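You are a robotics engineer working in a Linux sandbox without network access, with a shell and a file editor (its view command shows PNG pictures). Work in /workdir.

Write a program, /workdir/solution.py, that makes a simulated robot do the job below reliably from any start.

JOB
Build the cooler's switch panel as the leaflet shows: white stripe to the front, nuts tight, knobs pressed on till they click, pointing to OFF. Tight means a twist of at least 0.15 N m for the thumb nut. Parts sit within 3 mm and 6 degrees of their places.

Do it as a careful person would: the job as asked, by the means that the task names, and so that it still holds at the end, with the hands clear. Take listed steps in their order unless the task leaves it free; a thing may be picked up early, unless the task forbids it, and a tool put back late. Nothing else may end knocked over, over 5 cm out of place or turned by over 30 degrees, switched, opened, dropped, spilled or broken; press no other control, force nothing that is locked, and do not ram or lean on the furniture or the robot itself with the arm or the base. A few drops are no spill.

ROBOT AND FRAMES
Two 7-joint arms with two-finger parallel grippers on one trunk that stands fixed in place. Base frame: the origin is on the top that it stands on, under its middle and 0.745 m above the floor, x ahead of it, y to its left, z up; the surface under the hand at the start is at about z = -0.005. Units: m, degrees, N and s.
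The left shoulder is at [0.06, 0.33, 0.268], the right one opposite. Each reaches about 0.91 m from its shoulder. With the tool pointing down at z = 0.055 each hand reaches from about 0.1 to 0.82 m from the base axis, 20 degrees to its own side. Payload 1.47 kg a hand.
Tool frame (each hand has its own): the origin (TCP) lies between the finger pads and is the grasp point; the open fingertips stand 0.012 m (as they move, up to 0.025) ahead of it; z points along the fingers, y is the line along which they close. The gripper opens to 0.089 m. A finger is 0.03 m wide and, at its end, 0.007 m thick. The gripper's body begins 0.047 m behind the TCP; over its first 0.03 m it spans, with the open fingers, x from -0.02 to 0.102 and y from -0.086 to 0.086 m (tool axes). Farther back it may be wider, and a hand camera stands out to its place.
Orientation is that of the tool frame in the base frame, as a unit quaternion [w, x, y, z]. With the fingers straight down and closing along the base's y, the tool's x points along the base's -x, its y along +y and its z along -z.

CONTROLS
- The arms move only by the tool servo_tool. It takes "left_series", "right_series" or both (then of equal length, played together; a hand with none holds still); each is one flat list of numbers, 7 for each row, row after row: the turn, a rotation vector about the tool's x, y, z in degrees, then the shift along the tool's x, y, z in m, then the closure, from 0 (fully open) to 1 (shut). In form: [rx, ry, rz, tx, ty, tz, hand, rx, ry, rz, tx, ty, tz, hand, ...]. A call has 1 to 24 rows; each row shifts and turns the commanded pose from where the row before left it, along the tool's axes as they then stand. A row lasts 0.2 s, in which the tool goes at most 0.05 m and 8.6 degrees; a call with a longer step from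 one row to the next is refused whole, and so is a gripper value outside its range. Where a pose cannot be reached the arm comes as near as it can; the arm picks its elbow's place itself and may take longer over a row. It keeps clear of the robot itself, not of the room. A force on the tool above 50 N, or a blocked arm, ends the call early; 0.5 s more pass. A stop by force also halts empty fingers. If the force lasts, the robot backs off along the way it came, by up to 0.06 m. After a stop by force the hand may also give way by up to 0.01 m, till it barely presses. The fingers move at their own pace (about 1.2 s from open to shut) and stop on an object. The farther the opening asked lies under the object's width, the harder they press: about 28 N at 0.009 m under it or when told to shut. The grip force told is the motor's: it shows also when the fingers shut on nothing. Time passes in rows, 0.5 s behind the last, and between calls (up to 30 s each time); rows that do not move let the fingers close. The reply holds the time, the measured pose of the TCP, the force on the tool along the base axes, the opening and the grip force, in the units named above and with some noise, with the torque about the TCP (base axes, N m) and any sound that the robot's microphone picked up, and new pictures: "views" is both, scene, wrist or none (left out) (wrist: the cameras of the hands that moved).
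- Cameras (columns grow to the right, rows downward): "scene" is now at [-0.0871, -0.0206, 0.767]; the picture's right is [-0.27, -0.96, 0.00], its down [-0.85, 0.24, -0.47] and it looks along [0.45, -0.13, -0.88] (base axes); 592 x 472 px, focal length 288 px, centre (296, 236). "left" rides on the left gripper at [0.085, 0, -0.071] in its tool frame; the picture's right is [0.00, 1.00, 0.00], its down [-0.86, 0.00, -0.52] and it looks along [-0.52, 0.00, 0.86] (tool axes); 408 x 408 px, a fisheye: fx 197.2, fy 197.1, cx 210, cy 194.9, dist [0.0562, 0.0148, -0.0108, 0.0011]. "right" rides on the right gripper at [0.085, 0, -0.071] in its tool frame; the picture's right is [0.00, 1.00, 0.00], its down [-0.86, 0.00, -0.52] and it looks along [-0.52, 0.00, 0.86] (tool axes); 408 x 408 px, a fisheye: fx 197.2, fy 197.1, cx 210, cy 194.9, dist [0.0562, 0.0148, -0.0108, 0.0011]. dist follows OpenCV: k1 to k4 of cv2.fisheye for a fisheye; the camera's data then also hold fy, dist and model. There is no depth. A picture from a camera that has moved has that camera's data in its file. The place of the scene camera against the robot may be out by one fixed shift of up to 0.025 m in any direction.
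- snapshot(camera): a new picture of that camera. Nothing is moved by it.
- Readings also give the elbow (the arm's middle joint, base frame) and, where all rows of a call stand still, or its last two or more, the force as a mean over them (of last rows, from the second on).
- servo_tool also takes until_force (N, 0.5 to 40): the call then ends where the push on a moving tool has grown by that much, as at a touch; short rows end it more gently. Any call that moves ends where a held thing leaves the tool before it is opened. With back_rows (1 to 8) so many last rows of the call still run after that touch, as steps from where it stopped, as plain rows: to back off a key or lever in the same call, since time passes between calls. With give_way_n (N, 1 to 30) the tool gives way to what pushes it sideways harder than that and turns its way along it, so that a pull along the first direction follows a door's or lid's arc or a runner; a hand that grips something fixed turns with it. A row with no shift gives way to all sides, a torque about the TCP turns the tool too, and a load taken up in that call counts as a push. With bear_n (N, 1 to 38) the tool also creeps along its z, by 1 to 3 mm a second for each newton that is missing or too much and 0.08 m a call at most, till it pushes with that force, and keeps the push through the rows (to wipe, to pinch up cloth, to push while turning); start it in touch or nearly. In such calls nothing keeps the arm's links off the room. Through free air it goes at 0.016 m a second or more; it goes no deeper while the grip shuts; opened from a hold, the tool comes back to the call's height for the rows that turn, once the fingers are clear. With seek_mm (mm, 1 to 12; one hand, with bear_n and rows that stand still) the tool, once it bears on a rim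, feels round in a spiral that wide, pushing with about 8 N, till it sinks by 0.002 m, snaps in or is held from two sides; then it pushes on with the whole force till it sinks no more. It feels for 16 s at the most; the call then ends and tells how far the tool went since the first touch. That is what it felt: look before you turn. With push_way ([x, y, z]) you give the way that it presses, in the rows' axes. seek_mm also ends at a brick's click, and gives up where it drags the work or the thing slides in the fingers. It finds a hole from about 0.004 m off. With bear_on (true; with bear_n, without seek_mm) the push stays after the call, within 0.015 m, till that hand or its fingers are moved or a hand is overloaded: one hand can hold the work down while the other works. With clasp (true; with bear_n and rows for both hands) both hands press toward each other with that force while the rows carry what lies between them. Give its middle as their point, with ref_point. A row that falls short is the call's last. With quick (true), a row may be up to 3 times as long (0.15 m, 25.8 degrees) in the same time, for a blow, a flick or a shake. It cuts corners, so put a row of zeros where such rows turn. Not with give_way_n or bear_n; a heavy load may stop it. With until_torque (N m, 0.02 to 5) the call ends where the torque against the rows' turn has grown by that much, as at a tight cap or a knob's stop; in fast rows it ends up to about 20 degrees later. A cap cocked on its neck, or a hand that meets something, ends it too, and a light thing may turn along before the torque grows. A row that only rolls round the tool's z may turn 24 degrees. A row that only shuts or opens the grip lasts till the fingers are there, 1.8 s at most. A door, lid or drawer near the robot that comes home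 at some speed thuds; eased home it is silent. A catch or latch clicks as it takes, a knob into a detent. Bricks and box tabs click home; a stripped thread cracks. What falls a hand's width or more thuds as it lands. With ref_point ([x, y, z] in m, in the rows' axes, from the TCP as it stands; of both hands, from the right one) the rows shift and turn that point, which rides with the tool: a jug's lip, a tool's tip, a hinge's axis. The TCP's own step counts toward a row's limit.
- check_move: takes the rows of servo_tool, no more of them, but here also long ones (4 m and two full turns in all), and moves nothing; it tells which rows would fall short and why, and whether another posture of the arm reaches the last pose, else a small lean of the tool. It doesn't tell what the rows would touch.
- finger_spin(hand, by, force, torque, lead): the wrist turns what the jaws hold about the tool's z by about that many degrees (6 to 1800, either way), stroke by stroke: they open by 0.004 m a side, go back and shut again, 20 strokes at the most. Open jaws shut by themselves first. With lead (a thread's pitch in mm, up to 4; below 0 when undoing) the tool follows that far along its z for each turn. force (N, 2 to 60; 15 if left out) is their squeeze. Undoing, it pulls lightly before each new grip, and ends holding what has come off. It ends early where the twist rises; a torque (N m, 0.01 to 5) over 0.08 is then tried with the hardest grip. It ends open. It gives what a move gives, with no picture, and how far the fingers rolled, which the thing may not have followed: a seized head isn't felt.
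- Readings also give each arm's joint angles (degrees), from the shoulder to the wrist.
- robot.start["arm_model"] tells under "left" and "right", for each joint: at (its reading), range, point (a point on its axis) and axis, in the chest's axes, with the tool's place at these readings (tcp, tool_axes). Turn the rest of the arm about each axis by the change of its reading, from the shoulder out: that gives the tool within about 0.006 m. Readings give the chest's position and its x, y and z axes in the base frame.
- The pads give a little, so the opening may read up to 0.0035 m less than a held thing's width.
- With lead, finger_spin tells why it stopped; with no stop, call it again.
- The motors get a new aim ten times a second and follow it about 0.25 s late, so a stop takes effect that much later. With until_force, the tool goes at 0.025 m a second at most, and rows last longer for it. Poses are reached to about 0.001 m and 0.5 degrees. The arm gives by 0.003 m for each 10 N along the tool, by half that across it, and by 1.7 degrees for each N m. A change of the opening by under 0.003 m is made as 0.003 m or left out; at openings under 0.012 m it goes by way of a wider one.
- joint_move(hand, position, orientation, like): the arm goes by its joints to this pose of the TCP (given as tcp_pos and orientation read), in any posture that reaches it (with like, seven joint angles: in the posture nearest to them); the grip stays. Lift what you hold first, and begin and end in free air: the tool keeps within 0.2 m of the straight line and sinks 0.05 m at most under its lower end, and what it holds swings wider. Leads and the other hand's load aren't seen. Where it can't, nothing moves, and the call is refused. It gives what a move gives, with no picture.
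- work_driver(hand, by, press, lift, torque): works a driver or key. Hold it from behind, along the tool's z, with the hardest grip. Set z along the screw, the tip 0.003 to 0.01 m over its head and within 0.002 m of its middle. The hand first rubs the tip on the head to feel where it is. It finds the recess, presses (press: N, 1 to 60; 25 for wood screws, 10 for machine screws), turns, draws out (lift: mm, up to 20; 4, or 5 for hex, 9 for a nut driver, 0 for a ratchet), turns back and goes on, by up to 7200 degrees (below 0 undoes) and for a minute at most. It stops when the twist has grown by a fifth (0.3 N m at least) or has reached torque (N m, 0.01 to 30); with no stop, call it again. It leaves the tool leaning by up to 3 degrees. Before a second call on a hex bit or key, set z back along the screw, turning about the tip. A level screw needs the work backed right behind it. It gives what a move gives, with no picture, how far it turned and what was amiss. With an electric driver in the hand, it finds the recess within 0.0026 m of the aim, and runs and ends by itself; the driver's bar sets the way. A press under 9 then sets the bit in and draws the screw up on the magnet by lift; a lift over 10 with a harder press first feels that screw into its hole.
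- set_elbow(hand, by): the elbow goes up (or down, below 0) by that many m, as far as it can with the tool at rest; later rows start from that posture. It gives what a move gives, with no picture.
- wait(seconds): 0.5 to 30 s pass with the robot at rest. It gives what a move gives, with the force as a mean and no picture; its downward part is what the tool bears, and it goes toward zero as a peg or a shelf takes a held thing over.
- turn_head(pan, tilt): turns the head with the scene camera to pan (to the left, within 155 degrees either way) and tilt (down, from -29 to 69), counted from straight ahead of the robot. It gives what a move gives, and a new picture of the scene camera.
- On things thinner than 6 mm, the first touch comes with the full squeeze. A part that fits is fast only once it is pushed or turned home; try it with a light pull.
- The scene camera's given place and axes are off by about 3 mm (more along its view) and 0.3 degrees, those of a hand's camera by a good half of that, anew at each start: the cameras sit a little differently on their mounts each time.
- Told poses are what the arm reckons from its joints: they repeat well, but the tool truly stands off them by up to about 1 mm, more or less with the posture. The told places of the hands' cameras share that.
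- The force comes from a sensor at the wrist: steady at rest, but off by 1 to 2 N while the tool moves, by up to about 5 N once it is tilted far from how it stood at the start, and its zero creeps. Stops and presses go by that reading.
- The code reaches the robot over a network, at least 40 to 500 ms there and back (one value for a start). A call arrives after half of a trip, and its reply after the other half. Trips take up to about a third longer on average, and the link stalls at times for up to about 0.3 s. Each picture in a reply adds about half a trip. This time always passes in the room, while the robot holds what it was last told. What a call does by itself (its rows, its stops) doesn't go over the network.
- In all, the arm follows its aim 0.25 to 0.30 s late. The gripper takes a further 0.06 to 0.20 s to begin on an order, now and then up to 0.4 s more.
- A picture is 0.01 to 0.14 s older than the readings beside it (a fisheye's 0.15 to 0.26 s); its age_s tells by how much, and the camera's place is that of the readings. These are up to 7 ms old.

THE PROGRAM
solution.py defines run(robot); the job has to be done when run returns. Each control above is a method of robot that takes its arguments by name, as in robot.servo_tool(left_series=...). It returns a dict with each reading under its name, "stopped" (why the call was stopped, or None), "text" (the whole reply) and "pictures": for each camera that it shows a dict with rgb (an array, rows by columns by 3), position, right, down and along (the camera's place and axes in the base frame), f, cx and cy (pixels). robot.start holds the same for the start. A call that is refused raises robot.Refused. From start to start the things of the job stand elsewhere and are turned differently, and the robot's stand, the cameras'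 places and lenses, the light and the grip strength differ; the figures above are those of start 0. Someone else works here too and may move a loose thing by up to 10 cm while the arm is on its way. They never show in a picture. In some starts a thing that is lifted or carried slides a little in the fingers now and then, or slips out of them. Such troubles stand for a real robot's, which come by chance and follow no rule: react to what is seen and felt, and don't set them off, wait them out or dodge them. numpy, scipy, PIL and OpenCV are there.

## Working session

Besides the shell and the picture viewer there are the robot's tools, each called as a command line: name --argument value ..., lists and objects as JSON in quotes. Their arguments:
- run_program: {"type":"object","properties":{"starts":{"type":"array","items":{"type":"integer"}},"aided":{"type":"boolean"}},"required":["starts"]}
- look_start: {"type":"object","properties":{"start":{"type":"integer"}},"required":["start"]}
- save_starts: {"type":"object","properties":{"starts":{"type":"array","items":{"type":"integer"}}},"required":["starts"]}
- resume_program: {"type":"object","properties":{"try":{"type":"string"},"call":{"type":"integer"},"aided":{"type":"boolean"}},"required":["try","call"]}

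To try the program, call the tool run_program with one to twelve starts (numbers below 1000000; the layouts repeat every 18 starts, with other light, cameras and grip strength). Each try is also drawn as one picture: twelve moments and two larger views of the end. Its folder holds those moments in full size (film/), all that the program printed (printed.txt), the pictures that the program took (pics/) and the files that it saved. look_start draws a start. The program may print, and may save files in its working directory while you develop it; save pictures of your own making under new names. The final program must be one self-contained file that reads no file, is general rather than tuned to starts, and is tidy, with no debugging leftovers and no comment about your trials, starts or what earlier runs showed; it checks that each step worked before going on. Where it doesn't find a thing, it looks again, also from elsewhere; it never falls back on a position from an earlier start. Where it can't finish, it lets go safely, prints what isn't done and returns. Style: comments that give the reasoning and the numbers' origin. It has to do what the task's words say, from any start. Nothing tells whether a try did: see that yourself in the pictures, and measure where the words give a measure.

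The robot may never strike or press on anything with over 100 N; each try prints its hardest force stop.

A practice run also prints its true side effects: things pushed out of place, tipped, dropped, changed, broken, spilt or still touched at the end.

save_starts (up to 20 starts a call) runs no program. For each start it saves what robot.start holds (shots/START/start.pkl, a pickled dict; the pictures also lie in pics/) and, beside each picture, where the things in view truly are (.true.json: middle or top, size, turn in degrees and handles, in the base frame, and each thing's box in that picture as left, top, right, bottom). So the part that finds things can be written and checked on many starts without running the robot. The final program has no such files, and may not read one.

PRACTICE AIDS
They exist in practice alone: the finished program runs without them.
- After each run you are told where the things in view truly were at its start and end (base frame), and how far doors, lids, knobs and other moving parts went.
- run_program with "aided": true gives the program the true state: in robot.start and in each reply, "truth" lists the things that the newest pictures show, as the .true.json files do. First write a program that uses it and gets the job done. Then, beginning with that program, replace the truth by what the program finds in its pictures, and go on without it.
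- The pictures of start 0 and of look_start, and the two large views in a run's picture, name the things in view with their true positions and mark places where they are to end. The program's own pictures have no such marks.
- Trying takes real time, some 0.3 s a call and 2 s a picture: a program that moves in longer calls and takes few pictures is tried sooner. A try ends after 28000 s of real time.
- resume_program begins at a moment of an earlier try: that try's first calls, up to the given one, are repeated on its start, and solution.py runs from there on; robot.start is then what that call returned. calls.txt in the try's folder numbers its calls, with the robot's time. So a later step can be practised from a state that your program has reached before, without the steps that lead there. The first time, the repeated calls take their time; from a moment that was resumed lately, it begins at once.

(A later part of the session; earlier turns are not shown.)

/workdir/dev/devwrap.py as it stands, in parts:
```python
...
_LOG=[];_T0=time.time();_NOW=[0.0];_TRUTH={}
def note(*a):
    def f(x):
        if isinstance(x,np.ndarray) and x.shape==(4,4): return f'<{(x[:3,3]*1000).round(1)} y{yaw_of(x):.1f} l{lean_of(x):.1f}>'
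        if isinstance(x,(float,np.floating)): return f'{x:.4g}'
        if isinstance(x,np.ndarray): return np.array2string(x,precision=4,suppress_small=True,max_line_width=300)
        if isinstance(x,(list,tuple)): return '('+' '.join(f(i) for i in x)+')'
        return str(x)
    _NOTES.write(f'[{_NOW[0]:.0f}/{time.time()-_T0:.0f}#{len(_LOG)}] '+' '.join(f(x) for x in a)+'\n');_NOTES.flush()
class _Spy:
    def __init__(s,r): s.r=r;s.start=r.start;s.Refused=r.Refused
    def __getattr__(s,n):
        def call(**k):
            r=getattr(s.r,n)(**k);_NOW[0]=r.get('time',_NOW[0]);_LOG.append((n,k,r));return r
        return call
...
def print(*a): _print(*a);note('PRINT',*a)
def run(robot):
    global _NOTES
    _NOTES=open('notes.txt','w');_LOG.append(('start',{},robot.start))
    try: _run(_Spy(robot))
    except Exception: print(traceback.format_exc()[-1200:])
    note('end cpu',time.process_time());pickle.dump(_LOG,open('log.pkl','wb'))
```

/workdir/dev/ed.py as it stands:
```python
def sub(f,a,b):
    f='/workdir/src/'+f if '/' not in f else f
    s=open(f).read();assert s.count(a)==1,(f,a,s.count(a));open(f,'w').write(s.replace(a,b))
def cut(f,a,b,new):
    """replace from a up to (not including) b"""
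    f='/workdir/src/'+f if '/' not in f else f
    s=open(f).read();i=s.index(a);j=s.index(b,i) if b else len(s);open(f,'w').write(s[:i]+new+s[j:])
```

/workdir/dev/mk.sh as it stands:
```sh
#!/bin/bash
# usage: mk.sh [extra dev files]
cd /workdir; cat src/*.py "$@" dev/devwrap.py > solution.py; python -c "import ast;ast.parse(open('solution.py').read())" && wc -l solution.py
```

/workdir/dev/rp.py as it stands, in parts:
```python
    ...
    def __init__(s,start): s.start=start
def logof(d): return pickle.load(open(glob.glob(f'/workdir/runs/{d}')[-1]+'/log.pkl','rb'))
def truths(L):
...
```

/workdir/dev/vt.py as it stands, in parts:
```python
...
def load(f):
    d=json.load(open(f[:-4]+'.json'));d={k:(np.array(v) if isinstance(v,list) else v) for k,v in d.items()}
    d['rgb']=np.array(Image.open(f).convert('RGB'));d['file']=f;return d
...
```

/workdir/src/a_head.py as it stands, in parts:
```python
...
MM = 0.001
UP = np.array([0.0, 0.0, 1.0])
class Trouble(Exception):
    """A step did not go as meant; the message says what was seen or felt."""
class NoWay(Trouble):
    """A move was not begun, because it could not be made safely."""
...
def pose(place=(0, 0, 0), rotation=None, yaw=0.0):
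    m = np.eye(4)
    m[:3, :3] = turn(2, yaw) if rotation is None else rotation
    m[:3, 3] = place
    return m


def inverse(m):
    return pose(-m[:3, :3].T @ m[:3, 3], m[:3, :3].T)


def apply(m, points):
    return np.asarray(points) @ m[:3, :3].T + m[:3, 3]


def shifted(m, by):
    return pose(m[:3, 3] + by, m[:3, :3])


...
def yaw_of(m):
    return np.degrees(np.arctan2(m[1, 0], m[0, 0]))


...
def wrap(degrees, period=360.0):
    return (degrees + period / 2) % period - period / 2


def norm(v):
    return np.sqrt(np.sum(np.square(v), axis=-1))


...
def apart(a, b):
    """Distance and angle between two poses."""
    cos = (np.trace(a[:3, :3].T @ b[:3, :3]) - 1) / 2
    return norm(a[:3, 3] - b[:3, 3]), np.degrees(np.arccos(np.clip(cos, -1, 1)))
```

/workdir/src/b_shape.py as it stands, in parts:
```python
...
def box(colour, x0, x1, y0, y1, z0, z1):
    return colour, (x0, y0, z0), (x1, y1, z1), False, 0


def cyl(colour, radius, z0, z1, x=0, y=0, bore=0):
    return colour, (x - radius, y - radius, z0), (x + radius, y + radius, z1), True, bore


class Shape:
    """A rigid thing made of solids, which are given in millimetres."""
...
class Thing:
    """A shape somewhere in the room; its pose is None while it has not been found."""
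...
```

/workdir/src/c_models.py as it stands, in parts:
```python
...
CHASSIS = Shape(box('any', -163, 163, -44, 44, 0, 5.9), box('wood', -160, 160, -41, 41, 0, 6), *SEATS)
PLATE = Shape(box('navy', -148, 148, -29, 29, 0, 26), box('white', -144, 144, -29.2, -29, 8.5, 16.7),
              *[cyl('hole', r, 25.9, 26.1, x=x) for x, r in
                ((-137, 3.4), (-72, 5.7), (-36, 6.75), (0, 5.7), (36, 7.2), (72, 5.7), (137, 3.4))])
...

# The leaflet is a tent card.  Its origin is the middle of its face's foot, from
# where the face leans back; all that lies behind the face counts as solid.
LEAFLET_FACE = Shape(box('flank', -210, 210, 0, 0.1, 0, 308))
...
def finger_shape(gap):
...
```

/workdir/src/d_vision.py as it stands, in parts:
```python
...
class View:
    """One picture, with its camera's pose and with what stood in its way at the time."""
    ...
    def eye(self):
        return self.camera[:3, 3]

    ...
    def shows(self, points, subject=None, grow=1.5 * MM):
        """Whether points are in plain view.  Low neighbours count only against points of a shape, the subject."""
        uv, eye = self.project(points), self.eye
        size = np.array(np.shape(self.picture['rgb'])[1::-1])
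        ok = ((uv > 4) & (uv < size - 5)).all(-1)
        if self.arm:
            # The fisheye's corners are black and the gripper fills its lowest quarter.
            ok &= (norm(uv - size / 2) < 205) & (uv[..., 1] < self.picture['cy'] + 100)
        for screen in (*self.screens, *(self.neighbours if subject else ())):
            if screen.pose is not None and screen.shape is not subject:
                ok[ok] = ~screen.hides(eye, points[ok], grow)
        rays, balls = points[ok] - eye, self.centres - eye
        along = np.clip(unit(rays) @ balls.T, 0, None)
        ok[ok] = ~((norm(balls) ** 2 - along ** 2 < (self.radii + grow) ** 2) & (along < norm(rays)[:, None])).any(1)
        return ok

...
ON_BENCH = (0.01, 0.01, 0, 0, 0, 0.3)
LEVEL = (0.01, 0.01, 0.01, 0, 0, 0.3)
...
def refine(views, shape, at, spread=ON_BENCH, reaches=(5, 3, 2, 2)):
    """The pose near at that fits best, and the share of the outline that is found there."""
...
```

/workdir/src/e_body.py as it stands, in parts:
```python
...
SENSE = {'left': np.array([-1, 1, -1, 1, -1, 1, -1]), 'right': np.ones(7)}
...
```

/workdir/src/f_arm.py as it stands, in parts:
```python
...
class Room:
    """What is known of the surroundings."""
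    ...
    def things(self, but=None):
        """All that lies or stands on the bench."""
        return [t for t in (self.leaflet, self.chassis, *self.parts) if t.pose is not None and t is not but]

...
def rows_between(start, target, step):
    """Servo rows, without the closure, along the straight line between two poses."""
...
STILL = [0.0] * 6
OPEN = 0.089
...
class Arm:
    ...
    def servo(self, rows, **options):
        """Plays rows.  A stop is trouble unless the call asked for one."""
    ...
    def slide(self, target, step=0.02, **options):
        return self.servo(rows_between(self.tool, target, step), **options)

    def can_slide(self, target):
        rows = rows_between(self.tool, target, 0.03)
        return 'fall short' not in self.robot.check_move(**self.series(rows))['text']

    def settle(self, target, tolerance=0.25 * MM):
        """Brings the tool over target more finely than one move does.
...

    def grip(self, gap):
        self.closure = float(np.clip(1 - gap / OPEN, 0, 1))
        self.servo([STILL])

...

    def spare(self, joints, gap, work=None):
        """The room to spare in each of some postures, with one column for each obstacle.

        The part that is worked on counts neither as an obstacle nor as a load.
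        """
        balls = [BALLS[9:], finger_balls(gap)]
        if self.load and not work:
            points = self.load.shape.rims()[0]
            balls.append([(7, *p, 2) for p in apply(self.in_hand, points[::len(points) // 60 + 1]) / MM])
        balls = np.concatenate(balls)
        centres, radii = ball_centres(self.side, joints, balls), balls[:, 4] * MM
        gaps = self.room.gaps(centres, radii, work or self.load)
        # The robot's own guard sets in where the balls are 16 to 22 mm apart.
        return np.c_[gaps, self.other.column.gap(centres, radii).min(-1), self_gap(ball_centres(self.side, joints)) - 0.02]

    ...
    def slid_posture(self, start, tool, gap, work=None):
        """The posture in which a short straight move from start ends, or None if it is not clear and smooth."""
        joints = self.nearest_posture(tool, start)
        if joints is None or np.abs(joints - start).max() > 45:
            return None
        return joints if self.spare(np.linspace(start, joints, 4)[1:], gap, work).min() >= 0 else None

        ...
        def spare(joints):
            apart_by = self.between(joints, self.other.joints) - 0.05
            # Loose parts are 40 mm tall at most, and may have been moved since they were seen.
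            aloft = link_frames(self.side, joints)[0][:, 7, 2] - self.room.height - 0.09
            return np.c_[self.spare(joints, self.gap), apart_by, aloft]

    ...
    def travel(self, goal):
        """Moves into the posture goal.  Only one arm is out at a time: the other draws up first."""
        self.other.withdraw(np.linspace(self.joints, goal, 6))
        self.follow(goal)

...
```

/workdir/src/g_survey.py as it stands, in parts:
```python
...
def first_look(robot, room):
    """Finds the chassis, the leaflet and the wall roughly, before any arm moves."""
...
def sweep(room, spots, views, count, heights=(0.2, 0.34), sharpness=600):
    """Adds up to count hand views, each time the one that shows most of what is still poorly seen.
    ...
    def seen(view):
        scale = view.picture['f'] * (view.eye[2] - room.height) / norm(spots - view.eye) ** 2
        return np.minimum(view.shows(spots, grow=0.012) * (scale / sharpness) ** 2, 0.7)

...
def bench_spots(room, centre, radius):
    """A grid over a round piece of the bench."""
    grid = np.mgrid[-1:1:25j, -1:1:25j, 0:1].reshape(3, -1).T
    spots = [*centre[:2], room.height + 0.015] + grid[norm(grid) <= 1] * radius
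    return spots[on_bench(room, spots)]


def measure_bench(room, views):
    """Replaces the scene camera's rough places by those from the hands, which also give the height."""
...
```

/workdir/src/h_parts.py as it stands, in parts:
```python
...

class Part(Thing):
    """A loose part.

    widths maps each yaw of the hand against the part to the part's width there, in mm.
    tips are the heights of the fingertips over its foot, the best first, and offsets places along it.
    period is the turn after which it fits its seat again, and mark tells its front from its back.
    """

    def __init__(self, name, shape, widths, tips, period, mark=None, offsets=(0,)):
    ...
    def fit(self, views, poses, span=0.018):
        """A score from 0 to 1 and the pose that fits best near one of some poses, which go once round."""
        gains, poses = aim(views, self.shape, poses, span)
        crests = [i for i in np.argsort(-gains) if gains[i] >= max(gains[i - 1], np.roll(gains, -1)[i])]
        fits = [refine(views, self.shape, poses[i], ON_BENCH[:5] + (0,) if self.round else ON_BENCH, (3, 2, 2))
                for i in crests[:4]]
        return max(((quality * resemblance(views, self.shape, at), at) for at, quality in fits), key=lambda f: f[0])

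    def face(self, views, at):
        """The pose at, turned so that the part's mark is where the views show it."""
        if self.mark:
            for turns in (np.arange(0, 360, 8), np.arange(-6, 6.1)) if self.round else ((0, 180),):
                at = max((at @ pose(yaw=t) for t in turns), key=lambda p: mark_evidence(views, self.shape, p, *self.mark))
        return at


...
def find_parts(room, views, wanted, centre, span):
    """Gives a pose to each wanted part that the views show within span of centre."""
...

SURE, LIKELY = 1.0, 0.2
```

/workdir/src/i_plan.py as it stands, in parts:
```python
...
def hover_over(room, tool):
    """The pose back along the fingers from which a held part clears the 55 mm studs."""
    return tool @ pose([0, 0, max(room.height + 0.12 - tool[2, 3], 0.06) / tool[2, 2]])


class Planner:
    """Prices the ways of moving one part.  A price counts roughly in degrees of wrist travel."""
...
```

```bash
cd /workdir/dev && python - <<'E'
from ed import *
f='f_arm.py'
cut(f,"    def grip(self, gap):","    def spare(",'''    def shift(self, by, step=0.02, **options):
        return self.slide(shifted(self.tool, by), step, **options)

    def roll(self, degrees, step=24, **options):
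        count = int(abs(degrees) / step) + 1
        return self.servo([[0, 0, degrees / count, 0, 0, 0]] * count, **options)

    def grip(self, gap):
        self.closure = float(np.clip(1 - gap / OPEN, 0, 1))
        self.servo([STILL])

    def look(self, target=None):
        """A picture from the hand, here or at target.  It lags by a quarter second, hence the rows of rest."""
        rows = [STILL] if target is None else rows_between(self.tool, target, 0.02) + [STILL] * 2
        return self.room.view(self.servo(rows, views='wrist')['pictures'][self.side], self)

    def study(self, point):
        """Views of a point from here and from as nearly straight over it as there is room.

        From straight over, errors of height and shaded sides don't shift what is seen.
        """
        here, views = self.tool, [self.look()]
        for share in (1, 0.5):
            over = shifted(here, share * (point - views[0].eye) * [1, 1, 0])
            if self.slid_posture(self.joints, over, self.gap) is not None and self.can_slide(over):
                views.append(self.look(over))
                self.slide(here)
                break
        return views

''')
cut('h_parts.py',"\n\nSURE, LIKELY",None,"")
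sub('h_parts.py',"class Part(Thing):",'''# A part that is there scores over the first; other things hardly ever reach the second.
LIKELY, SURE = 0.2, 0.5


class Part(Thing):''')
E
cat > ../src/j_work.py <<'E'


# ----------------------------------------------------------------------------
# Taking, carrying and setting in
# ----------------------------------------------------------------------------

def search(room, wanted, centre, radius):
    """Looks for some parts around a place, and then all over the bench."""
    for part in wanted:
        part.pose = None
    for centre, radius, count in ((centre, radius, 4), (room.chassis.middle, 0.7, 14)):
        views = sweep(room, bench_spots(room, centre, radius), [], count, (0.14, 0.28), 1300)
        find_parts(room, views, [p for p in wanted if p.pose is None], centre, radius + 0.04)
        if all(part.pose is not None for part in wanted):
            return
    raise Trouble(f'the {next(p for p in wanted if p.pose is None).name} is not to be found')


def measure_part(arm, part):
    """Measures the part under a hovering hand.  False if it is no longer as it was."""
    views = arm.study(part.middle)
    yaws = [0] if part.round else range(-4, 5, 2) if part.shape is PLATE else range(0, part.period, 15)
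    score, at = part.fit(views, [part.pose @ pose(yaw=yaw) for yaw in yaws])
    at = part.face(views, at)
    at, quality = refine(views, part.shape, at, (0.01, 0.01, 0.0005 * (len(views) - 1), 0, 0, 0.3 * (not part.round)), (2, 1.5))
    distance, angle = apart(at, part.pose)
    note('measure', part.name, len(views), score, quality, at, distance * 1000, angle, true_of(part, at))  #D
    keep('measure', part=part.name, views=views, at=at)  #D
    if score < LIKELY:
        search(arm.room, [part], part.middle, 0.14)
        return False
    part.pose = at
    return distance < 0.01 and angle < 12


def measure_load(arm, view):
    """How the held part lies in the fingers."""
    own = View(view.picture, arm.mount, arm, [Thing('fingers', finger_shape(arm.gap), np.eye(4))])
    at, quality = refine([own], arm.load.shape, arm.in_hand, (0.003, 0.001, 0, 0, 0, 0), (4, 2, 1.5))
    note('load', arm.load.name, quality, (at - arm.in_hand)[:3, 3] * 1000, arm.gap, true_of(arm.load, arm.load.pose))  #D
    keep('load', part=arm.load.name, views=[own], at=arm.in_hand)  #D


def take(part, grasp):
    arm, tool = grasp.arm, part.pose @ grasp.hold
    hover = hover_over(arm.room, tool)
    arm.slide(hover)
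    if not arm.can_slide(tool):
        raise NoWay(f'the {arm.side} hand cannot get down to the {part.name}')
    if arm.slide(tool, 0.005, until_force=4)['stopped']:
        raise Trouble(f'the fingers met something on the way down to the {part.name}')
    arm.grip(0)
    note('grip', part.name, arm.gap, (inverse(tool) @ arm.tool)[:3, 3] * 1000, arm.force)  #D
    if abs(arm.gap - grasp.width) > 2 * MM:
        arm.grip(grasp.opening)
        raise Trouble(f'the fingers shut to {arm.gap / MM:.0f} mm, which is not the width of the {part.name}')
    # The fingers centre the part and square it up; along them it stays where it was seen.
    arm.load, arm.in_hand = part, inverse(grasp.hold)
    arm.in_hand[::2, 3] = (inverse(arm.tool) @ part.pose)[::2, 3]
    measure_load(arm, arm.look())  #D
    measure_load(arm, arm.look(hover))


def measure_seat(arm, seat):
    """The seat's pose as the hovering hand sees it, which takes in that arm's own errors."""
    room, chassis = arm.room, arm.room.chassis
    views = arm.study(apply(chassis.pose, seat.place + seat.entry * UP))
    keep('seat', part=seat.name, views=views, at=chassis.pose, place=seat.place)  #D
    if seat.pin:
        at, quality = refine(views, seat.pin, chassis.pose @ pose(seat.place), (0.002, 0.002, 0, 0, 0, 0), (4, 2, 1.5))
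        note('pin', len(views), quality, (inverse(chassis.pose) @ at)[:3, 3] * 1000)  #D
        return at
    at, quality = refine(views, CHASSIS, chassis.pose, LEVEL, (4, 2, 1.5))
    note('seat', len(views), quality, inverse(chassis.pose) @ at)  #D
    chassis.pose = at
    return at @ pose(seat.place)


def lower(arm, goal, entry, rest=0.0):
    """Lowers the held part to goal from over the height of its first possible touch.  True if it got there."""
    target = goal @ inverse(arm.in_hand)
    high = shifted(target, (entry + 4 * MM) * UP)
    arm.slide(shifted(target, (arm.tool - target)[2, 3] * UP))
    if not arm.can_slide(target):
        raise NoWay(f'the {arm.side} hand cannot get down with the {arm.load.name}')
    arm.settle(high)
    note('settled', (inverse(high) @ arm.tool)[:3, 3] * 1000, apart(high, arm.tool)[1], yaw_of(inverse(high) @ arm.tool), arm.force)  #D
    for force, step in ((3, 2 * MM), (8, 0.7 * MM)):
        arm.shift(((target - arm.tool)[2, 3] - 4 * MM) * UP, step, until_force=force)
        note('touch', force, (inverse(target) @ arm.tool)[:3, 3] * 1000, yaw_of(inverse(high) @ arm.tool), arm.force)  #D
        if (arm.tool - target)[2, 3] < rest + 2.5 * MM:
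            return True
    arm.shift((high - arm.tool)[2, 3] * UP, 0.005)
    return False


def release(arm):
    part, arm.load = arm.load, None
    arm.grip(arm.gap + LET_GO)
    view = arm.look(hover_over(arm.room, arm.tool))
    at, quality = refine([view], part.shape, part.pose, ON_BENCH[:5] + (0.3 * (not part.round),), (4, 2, 1.5))
    note('released', part.name, quality, inverse(arm.room.chassis.pose) @ at, true_of(part, part.pose))  #D
    keep('released', part=part.name, views=[view], at=part.pose)  #D


def tighten(arm):
    """Runs the held nut down its stud stroke by stroke, till the wrist feels it tight."""
    opening = arm.gap + LET_GO
    rolls = np.arange(-180, 181, 5)
    joints = arm.joints + np.outer(rolls, np.eye(7)[6] * SENSE[arm.side])
    barred = rolls[(arm.spare(joints, opening, arm.load).min(1) < 0) | (np.abs(joints[:, 6]) > 160)]
    ahead = max(barred[barred > 0].min(initial=185) - 5, 0)
    stroke = min(ahead - barred[barred < 0].max(initial=-185) - 5, 180)
    note('stroke', ahead, stroke, arm.joints)  #D
    turned, zero = 0, arm.force
    while turned < 3600:
        reply = arm.roll(ahead, 24 if turned < 1500 else 10, until_torque=0.1)
        turned += ahead
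        note('turn', turned, arm.twist, arm.force - zero, arm.tool, arm.gap, arm.joints, reply['stopped'])  #D
        if reply['stopped']:
            for _ in range(12):
                arm.roll(2)
                note('  tight', arm.twist, arm.tool, arm.gap)  #D
                if arm.twist > 0.22:
                    return
            return
        arm.grip(opening)
        arm.roll(-stroke)
        arm.grip(0)
        ahead = stroke


def click(arm):
    """Presses the held knob down till it snaps on."""
    zero, snapped = arm.force, False
    while not snapped and (arm.force - zero)[2] < 30:
        snapped = 'snap' in arm.shift([*(arm.force - zero)[:2] * 0.15 * MM, -1.5 * MM])['text']
        note('press', snapped, arm.force - zero, arm.tool)  #D
    arm.shift((arm.force - zero)[2] * 0.3 * MM * UP)


Seat = namedtuple('Seat', 'name place entry rest pin finish')


def leaflet_steps():
    """The seats in the leaflet's order."""
    def seat(name, x, z, entry, rest=0, pin=None, finish=None):
        return Seat(name, np.array([x, 0, z]) * MM, entry * MM, rest * MM, pin, finish)

    return [seat('yellow switch', 72, 11, 8), seat('black switch', 0, 11, 8), seat('blue switch', -72, 11, 8),
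            seat('fuse holder', 36, 11, 8), seat('pilot lamp', -36, 11, 8), seat('capacitor', -110, 11, 9),
            seat('face plate', 0, 11, 28),
            *[seat('thumb nut', x, 37, 18, 5.4, STUD, tighten) for x in (-137, 137)],
            *[seat('pointer knob', x, 38, 13, 1.5, SHAFT, click) for x in (-72, 0, 72)]]


def try_seat(room, seat):
    """One go at filling a seat.  False if the part has only come nearer to it."""
    at = room.chassis.pose @ pose(seat.place)
    plan, part = min(((Planner(room, p).plan(at), p) for p in room.parts if p.name == seat.name and not p.seated),
                     key=lambda choice: choice[0].price)
    grasp, arm = plan.grasp, plan.grasp.arm
    note('PLAN', part.name, arm.side, plan.price, plan.final, grasp.hold, grasp.joints.round(), plan.joints.round())  #D
    goal = plan.goal
    if part.shape is PLATE and plan.final:
        room.doing = arm, plan.goal @ grasp.hold
        arm.travel(plan.joints)
        goal = measure_seat(arm, seat)
    room.doing = arm, part.pose @ grasp.hold
    arm.grip(grasp.opening)
    arm.travel(grasp.joints)
    if not measure_part(arm, part):
        return False
    take(part, grasp)
    room.doing = arm, plan.goal @ grasp.hold
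    arm.travel(plan.joints)
    measure_load(arm, arm.look())  #D
    if not plan.final:
        if not lower(arm, goal, 2 * MM):
            raise Trouble(f'the {part.name} met something over the bench')
        release(arm)
        return False
    if part.shape is not PLATE:
        goal = measure_seat(arm, seat) @ inverse(at) @ plan.goal
    for ahead, aside in ((0, 0), (0.8, 0), (-0.8, 0), (0, 0.8), (0, -0.8), (1.6, 0), (-1.6, 0)):
        if lower(arm, shifted(goal, arm.tool[:3, :2] @ [ahead, aside] * MM), seat.entry, seat.rest):
            break
    else:
        raise Trouble(f'the {part.name} does not go in')
    if seat.finish:
        seat.finish(arm)
    release(arm)
    part.seated, part.pose = True, goal
    return True


def survey(robot, room):
    first_look(robot, room)
    views = [room.view(arm.picture, arm) for arm in room.arms]
    for arm in room.arms:
        arm.shift(max(0.35 - arm.tool[2, 3], 0) * UP, 0.04)
    sweep(room, bench_spots(room, room.chassis.middle, 0.5), views, 10)
    measure_bench(room, views)
    find_parts(room, views, room.parts, room.chassis.middle, 0.66)
    missing = [part for part in room.parts if part.pose is None]
    if missing:
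        search(room, missing, room.chassis.middle, 0.4)
    room.bench = Delaunay([thing.pose[:2, 3] for thing in room.body + room.things()])


def run(robot):
    room = Room(robot)
    survey(robot, room)
    for seat in leaflet_steps():
        for _ in range(5):
            if try_seat(room, seat):
                break
    print('done')
E
python - <<'E'
from ed import *
sub('c_models.py',"\n# The leaflet is a tent card.","""
# What stands out of the face plate for a nut and for a knob, with the plate around it.
PLATE_TOP = (box('any', -16, 16, -16, 16, -3, -2), cyl('navy', 10, -3, -1.5))
STUD = Shape(cyl('steel', 2.8, 0, 18), *PLATE_TOP)
SHAFT = Shape(cyl('white', 3, 0, 13), *PLATE_TOP)

# The leaflet is a tent card.""")
sub('d_vision.py',"for screen in (*self.screens, *(self.neighbours if subject else ())):","for screen in (*self.screens, *(self.neighbours if subject not in (None, STUD, SHAFT) else ())):")
sub('/workdir/dev/devwrap.py',"class _Spy:",'''_KEEP=[]
def keep(tag,views,**k):
    _KEEP.append(dict(tag=tag,call=len(_LOG),views=[dict(picture=v.picture,camera=v.camera,centres=v.centres,radii=v.radii,screens=[(t.name,t.shape.solids,t.pose) for t in v.screens],neighbours=[(t.name,t.pose) for t in v.neighbours]) for v in views],**k))
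def true_of(part,at):
    for _,_,r in _LOG[::-1]:
        if r.get('truth'):
            c=[t for t in r['truth'] if t['name']==part.name]
            if not c: return 'T?'
            t=min(c,key=lambda t:norm(t['centre']-at[:3,3]));d=(t['centre']-apply(at,part.shape.middle))*1000
            return f"T[{d[0]:.1f} {d[1]:.1f} {1000*(t['foot_top_z'][0]-at[2,3]):.1f} y{wrap(t['yaw']-yaw_of(at)):.1f} l{t.get('tilt')}]"
    return ''
class _Spy:''')
sub('/workdir/dev/devwrap.py',"pickle.dump(_LOG,open('log.pkl','wb'))","pickle.dump((_LOG,_KEEP),open('log.pkl','wb'))")
sub('/workdir/dev/rp.py',"def logof(d): return pickle.load(open(glob.glob(f'/workdir/runs/{d}')[-1]+'/log.pkl','rb'))","def both(d):\n    L=pickle.load(open(glob.glob(f'/workdir/runs/{d}')[-1]+'/log.pkl','rb'));return L if isinstance(L,tuple) else (L,[])\ndef logof(d): return both(d)[0]")
E
./mk.sh; df -h /workdir | tail -1; du -sh /workdir/runs
```

```text
1655 solution.py
/dev/vda        252G  1.7G   80G   3% /
273M	/workdir/runs
```

```bash
cd /workdir/dev && python - <<'E'
from ed import *
sub('c_models.py',"(box('any', -16, 16, -16, 16, -3, -2), cyl('navy', 10, -3, -1.5))","(box('any', -26, 26, -26, 26, -3, -2), cyl('navy', 20, -3, -1.5))")
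E
./mk.sh; python -m pyflakes ../solution.py 2>&1 | head
```

```text
1655 solution.py
python3.13: No module named pyflakes
```

run_program --starts '[0,5,12,15]' --aided true

```text
start 0: the program ran to its end; ended at 895 s after 525 calls; force stops 0; side effects: panel knob is still touched; picture: runs/012_start0/film.png
truly, at the start (base frame, m): blue switch middle [0.057, -0.129, 0.015], turned -38.0 degrees; black switch middle [0.157, 0.031, 0.015], turned 91.0 degrees; yellow switch middle [0.215, -0.022, 0.015], turned 100.0 degrees; capacitor middle [0.263, 0.204, 0.006], turned 14.0 degrees; pilot lamp middle [0.139, -0.088, 0.011], turned 14.0 degrees; fuse holder middle [0.125, -0.023, 0.011], turned -141.0 degrees; face plate middle [0.41, -0.101, 0.008], turned -47.0 degrees; thumb nut middle [0.523, -0.268, 0.002], turned 109.0 degrees; thumb nut middle [0.549, -0.355, 0.002], turned 61.0 degrees; pointer knob middle [0.439, -0.429, 0.004], turned -90.0 degrees; pointer knob middle [0.505, -0.527, 0.004], turned -93.0 degrees; pointer knob middle [0.686, -0.517, 0.004], turned -7.0 degrees; panel leaflet middle [0.546, 0.038, 0.128], turned -44.0 degrees; panel chassis middle [0.351, -0.242, 0.026], turned -43.0 degrees
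truly, at the end (base frame, m): blue switch middle [0.3, -0.191, 0.026], turned -43.0 degrees; black switch middle [0.352, -0.239, 0.026], turned -43.0 degrees; yellow switch middle [0.406, -0.288, 0.026], turned -43.0 degrees; pilot lamp middle [0.324, -0.217, 0.022], turned 31.0 degrees; fuse holder middle [0.376, -0.266, 0.022], turned -33.0 degrees; face plate middle [0.351, -0.242, 0.019], turned -43.0 degrees; thumb nut middle [0.25, -0.149, 0.039], turned 148.0 degrees; thumb nut middle [0.45, -0.335, 0.039], turned 41.0 degrees; pointer knob middle [0.297, -0.193, 0.044], turned -43.0 degrees; pointer knob middle [0.349, -0.242, 0.058], turned -43.0 degrees; pointer knob middle [0.686, -0.517, 0.004], turned -7.0 degrees; panel chassis middle [0.35, -0.242, 0.026], turned -43.0 degrees; panel leaflet middle [0.546, 0.038, 0.128], turned -44.0 degrees
Traceback (most recent call last):
  File "solution.py", line 1653, in run
    try: _run(_Spy(robot))
         ~~~~^^^^^^^^^^^^^
  File "solution.py", line 1615, in run
    if try_seat(room, seat):
       ~~~~~~~~^^^^^^^^^^^^
  File "solution.py", line 1588, in try_seat
    raise Trouble(f'the {part.name} does not go in')
<run_path>.Trouble: the pointer knob does not go in

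start 5: the program ran to its end; ended at 424 s after 257 calls; force stops 0; side effects: panel capacitor is still touched; picture: runs/012_start5/film.png
truly, at the start (base frame, m): blue switch middle [0.226, 0.052, 0.01], turned -90.0 degrees; black switch middle [0.052, 0.129, 0.01], turned 44.0 degrees; yellow switch middle [0.131, -0.166, 0.01], turned 58.0 degrees; capacitor middle [0.313, 0.038, 0.001], turned 8.0 degrees; pilot lamp middle [0.093, -0.089, 0.006], turned -160.0 degrees; fuse holder middle [0.339, -0.153, 0.006], turned -149.0 degrees; face plate middle [0.481, -0.149, 0.003], turned -42.0 degrees; thumb nut middle [0.552, -0.352, -0.003], turned 39.0 degrees; thumb nut middle [0.584, -0.304, -0.003], turned 38.0 degrees; pointer knob middle [0.393, -0.401, -0.001], turned -11.0 degrees; pointer knob middle [0.464, -0.454, -0.001], turned -76.0 degrees; pointer knob middle [0.629, -0.525, -0.001], turned -66.0 degrees; panel leaflet middle [0.599, -0.014, 0.123], turned -44.0 degrees; panel chassis middle [0.329, -0.227, 0.021], turned -44.0 degrees
truly, at the end (base frame, m): blue switch middle [0.282, -0.174, 0.021], turned -44.0 degrees; black switch middle [0.333, -0.224, 0.021], turned -43.0 degrees; yellow switch middle [0.385, -0.274, 0.021], turned -44.0 degrees; capacitor middle [0.25, -0.15, 0.022], turned -44.0 degrees; pilot lamp middle [0.305, -0.202, 0.017], turned -173.0 degrees; fuse holder middle [0.357, -0.252, 0.017], turned -73.0 degrees; face plate middle [0.481, -0.149, 0.003], turned -42.0 degrees; thumb nut middle [0.552, -0.352, -0.003], turned 39.0 degrees; thumb nut middle [0.584, -0.304, -0.003], turned 38.0 degrees; pointer knob middle [0.393, -0.401, -0.001], turned -11.0 degrees; pointer knob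 middle [0.464, -0.454, -0.001], turned -76.0 degrees; pointer knob middle [0.629, -0.525, -0.001], turned -66.0 degrees; panel chassis middle [0.331, -0.227, 0.021], turned -44.0 degrees; panel leaflet middle [0.599, -0.014, 0.123], turned -44.0 degrees
Traceback (most recent call last):
  File "solution.py", line 1653, in run
    try: _run(_Spy(robot))
         ~~~~^^^^^^^^^^^^^
  File "solution.py", line 1615, in run
    if try_seat(room, seat):
       ~~~~~~~~^^^^^^^^^^^^
  File "solution.py", line 1588, in try_seat
    raise Trouble(f'the {part.name} does not go in')
<run_path>.Trouble: the capacitor does not go in

start 12: the program ran to its end; ended at 640 s after 405 calls; force stops 0; side effects: none; picture: runs/012_start12/film.png
truly, at the start (base frame, m): blue switch middle [0.338, 0.291, 0.011], turned -111.0 degrees; black switch middle [0.36, 0.351, 0.011], turned -73.0 degrees; yellow switch middle [0.369, 0.167, 0.011], turned -92.0 degrees; capacitor middle [0.299, 0.224, 0.001], turned 23.0 degrees; pilot lamp middle [0.223, 0.268, 0.006], turned 134.0 degrees; fuse holder middle [0.234, 0.185, 0.007], turned 6.0 degrees; face plate middle [0.361, -0.056, 0.004], turned -88.0 degrees; thumb nut middle [0.347, -0.266, -0.002], turned 10.0 degrees; thumb nut middle [0.308, -0.38, -0.002], turned 3.0 degrees; pointer knob middle [0.167, -0.25, 0.0], turned -49.0 degrees; pointer knob middle [0.212, -0.332, 0.0], turned -174.0 degrees; pointer knob middle [0.22, -0.415, 0.0], turned -95.0 degrees; panel leaflet middle [0.547, -0.027, 0.124], turned -90.0 degrees; panel chassis middle [0.214, -0.033, 0.021], turned -92.0 degrees
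truly, at the end (base frame, m): blue switch middle [0.221, 0.039, 0.022], turned -92.0 degrees; black switch middle [0.219, -0.032, 0.022], turned -92.0 degrees; yellow switch middle [0.216, -0.104, 0.022], turned -92.0 degrees; pilot lamp middle [0.216, 0.004, 0.017], turned 119.0 degrees; fuse holder middle [0.213, -0.068, 0.018], turned 34.0 degrees; face plate middle [0.215, -0.033, 0.015], turned -92.0 degrees; thumb nut middle [0.219, 0.105, 0.035], turned 59.0 degrees; thumb nut middle [0.21, -0.169, 0.035], turned 83.0 degrees; pointer knob middle [0.167, -0.25, 0.0], turned -49.0 degrees; pointer knob middle [0.225, -0.285, 0.0], turned 158.0 degrees; pointer knob middle [0.22, -0.415, 0.0], turned -95.0 degrees; panel chassis middle [0.214, -0.032, 0.021], turned -92.0 degrees; panel leaflet middle [0.547, -0.027, 0.124], turned -90.0 degrees
Traceback (most recent call last):
  File "solution.py", line 1653, in run
    try: _run(_Spy(robot))
         ~~~~^^^^^^^^^^^^^
  File "solution.py", line 1615, in run
    if try_seat(room, seat):
       ~~~~~~~~^^^^^^^^^^^^
  File "solution.py", line 1573, in try_seat
    take(part, grasp)
    ~~~~^^^^^^^^^^^^^
  File "solution.py", line 1460, in take
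    measure_load(arm, arm.look(hover))
                      ~~~~~~~~^^^^^^^
  File "solution.py", line 934, in look
    return self.room.view(self.servo(rows, views='wrist')['pictures'][self.side], self)
                          ~~~~~~~~~~^^^^^^^^^^^^^^^^^^^^^
  File "solution.py", line 896, in servo
    raise Trouble(reply['stopped'])
<run_path>.Trouble: stopped in row 7 (left hand): the held thing left the tool; the commanded pose is now the measured one

start 15: the program ran to its end; ended at 109 s after 58 calls; force stops 0; side effects: none; picture: runs/012_start15/film.png
truly, at the start (base frame, m): blue switch middle [0.359, 0.321, 0.01], turned -149.0 degrees; black switch middle [0.185, 0.38, 0.01], turned 131.0 degrees; yellow switch middle [0.264, 0.297, 0.01], turned -127.0 degrees; capacitor middle [0.36, 0.229, 0.001], turned -72.0 degrees; pilot lamp middle [0.275, 0.408, 0.006], turned -122.0 degrees; fuse holder middle [0.148, 0.186, 0.006], turned 7.0 degrees; face plate middle [0.409, -0.017, 0.003], turned 91.0 degrees; thumb nut middle [0.344, -0.195, -0.003], turned -16.0 degrees; thumb nut middle [0.407, -0.241, -0.003], turned -28.0 degrees; pointer knob middle [0.169, -0.148, -0.001], turned -58.0 degrees; pointer knob middle [0.302, -0.248, -0.001], turned -137.0 degrees; pointer knob middle [0.318, -0.319, -0.001], turned -89.0 degrees; panel leaflet middle [0.585, -0.045, 0.123], turned -95.0 degrees; panel chassis middle [0.289, 0.054, 0.021], turned -96.0 degrees
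truly, at the end (base frame, m): blue switch middle [0.359, 0.321, 0.01], turned -149.0 degrees; black switch middle [0.185, 0.38, 0.01], turned 131.0 degrees; yellow switch middle [0.286, -0.018, 0.021], turned -96.0 degrees; capacitor middle [0.36, 0.229, 0.001], turned -72.0 degrees; pilot lamp middle [0.275, 0.408, 0.006], turned -122.0 degrees; fuse holder middle [0.148, 0.186, 0.006], turned 7.0 degrees; face plate middle [0.409, -0.017, 0.003], turned 91.0 degrees; pointer knob middle [0.169, -0.148, -0.001], turned -58.0 degrees; pointer knob middle [0.302, -0.248, -0.001], turned -137.0 degrees; panel chassis middle [0.289, 0.054, 0.021], turned -96.0 degrees
Traceback (most recent call last):
  File "solution.py", line 1653, in run
    try: _run(_Spy(robot))
         ~~~~^^^^^^^^^^^^^
  File "solution.py", line 1615, in run
    if try_seat(room, seat):
       ~~~~~~~~^^^^^^^^^^^^
  File "solution.py", line 1573, in try_seat
    take(part, grasp)
    ~~~~^^^^^^^^^^^^^
  File "solution.py", line 1448, in take
    raise NoWay(f'the {arm.side} hand cannot get down to the {part.name}')
<run_path>.NoWay: the right hand cannot get down to the black switch
```

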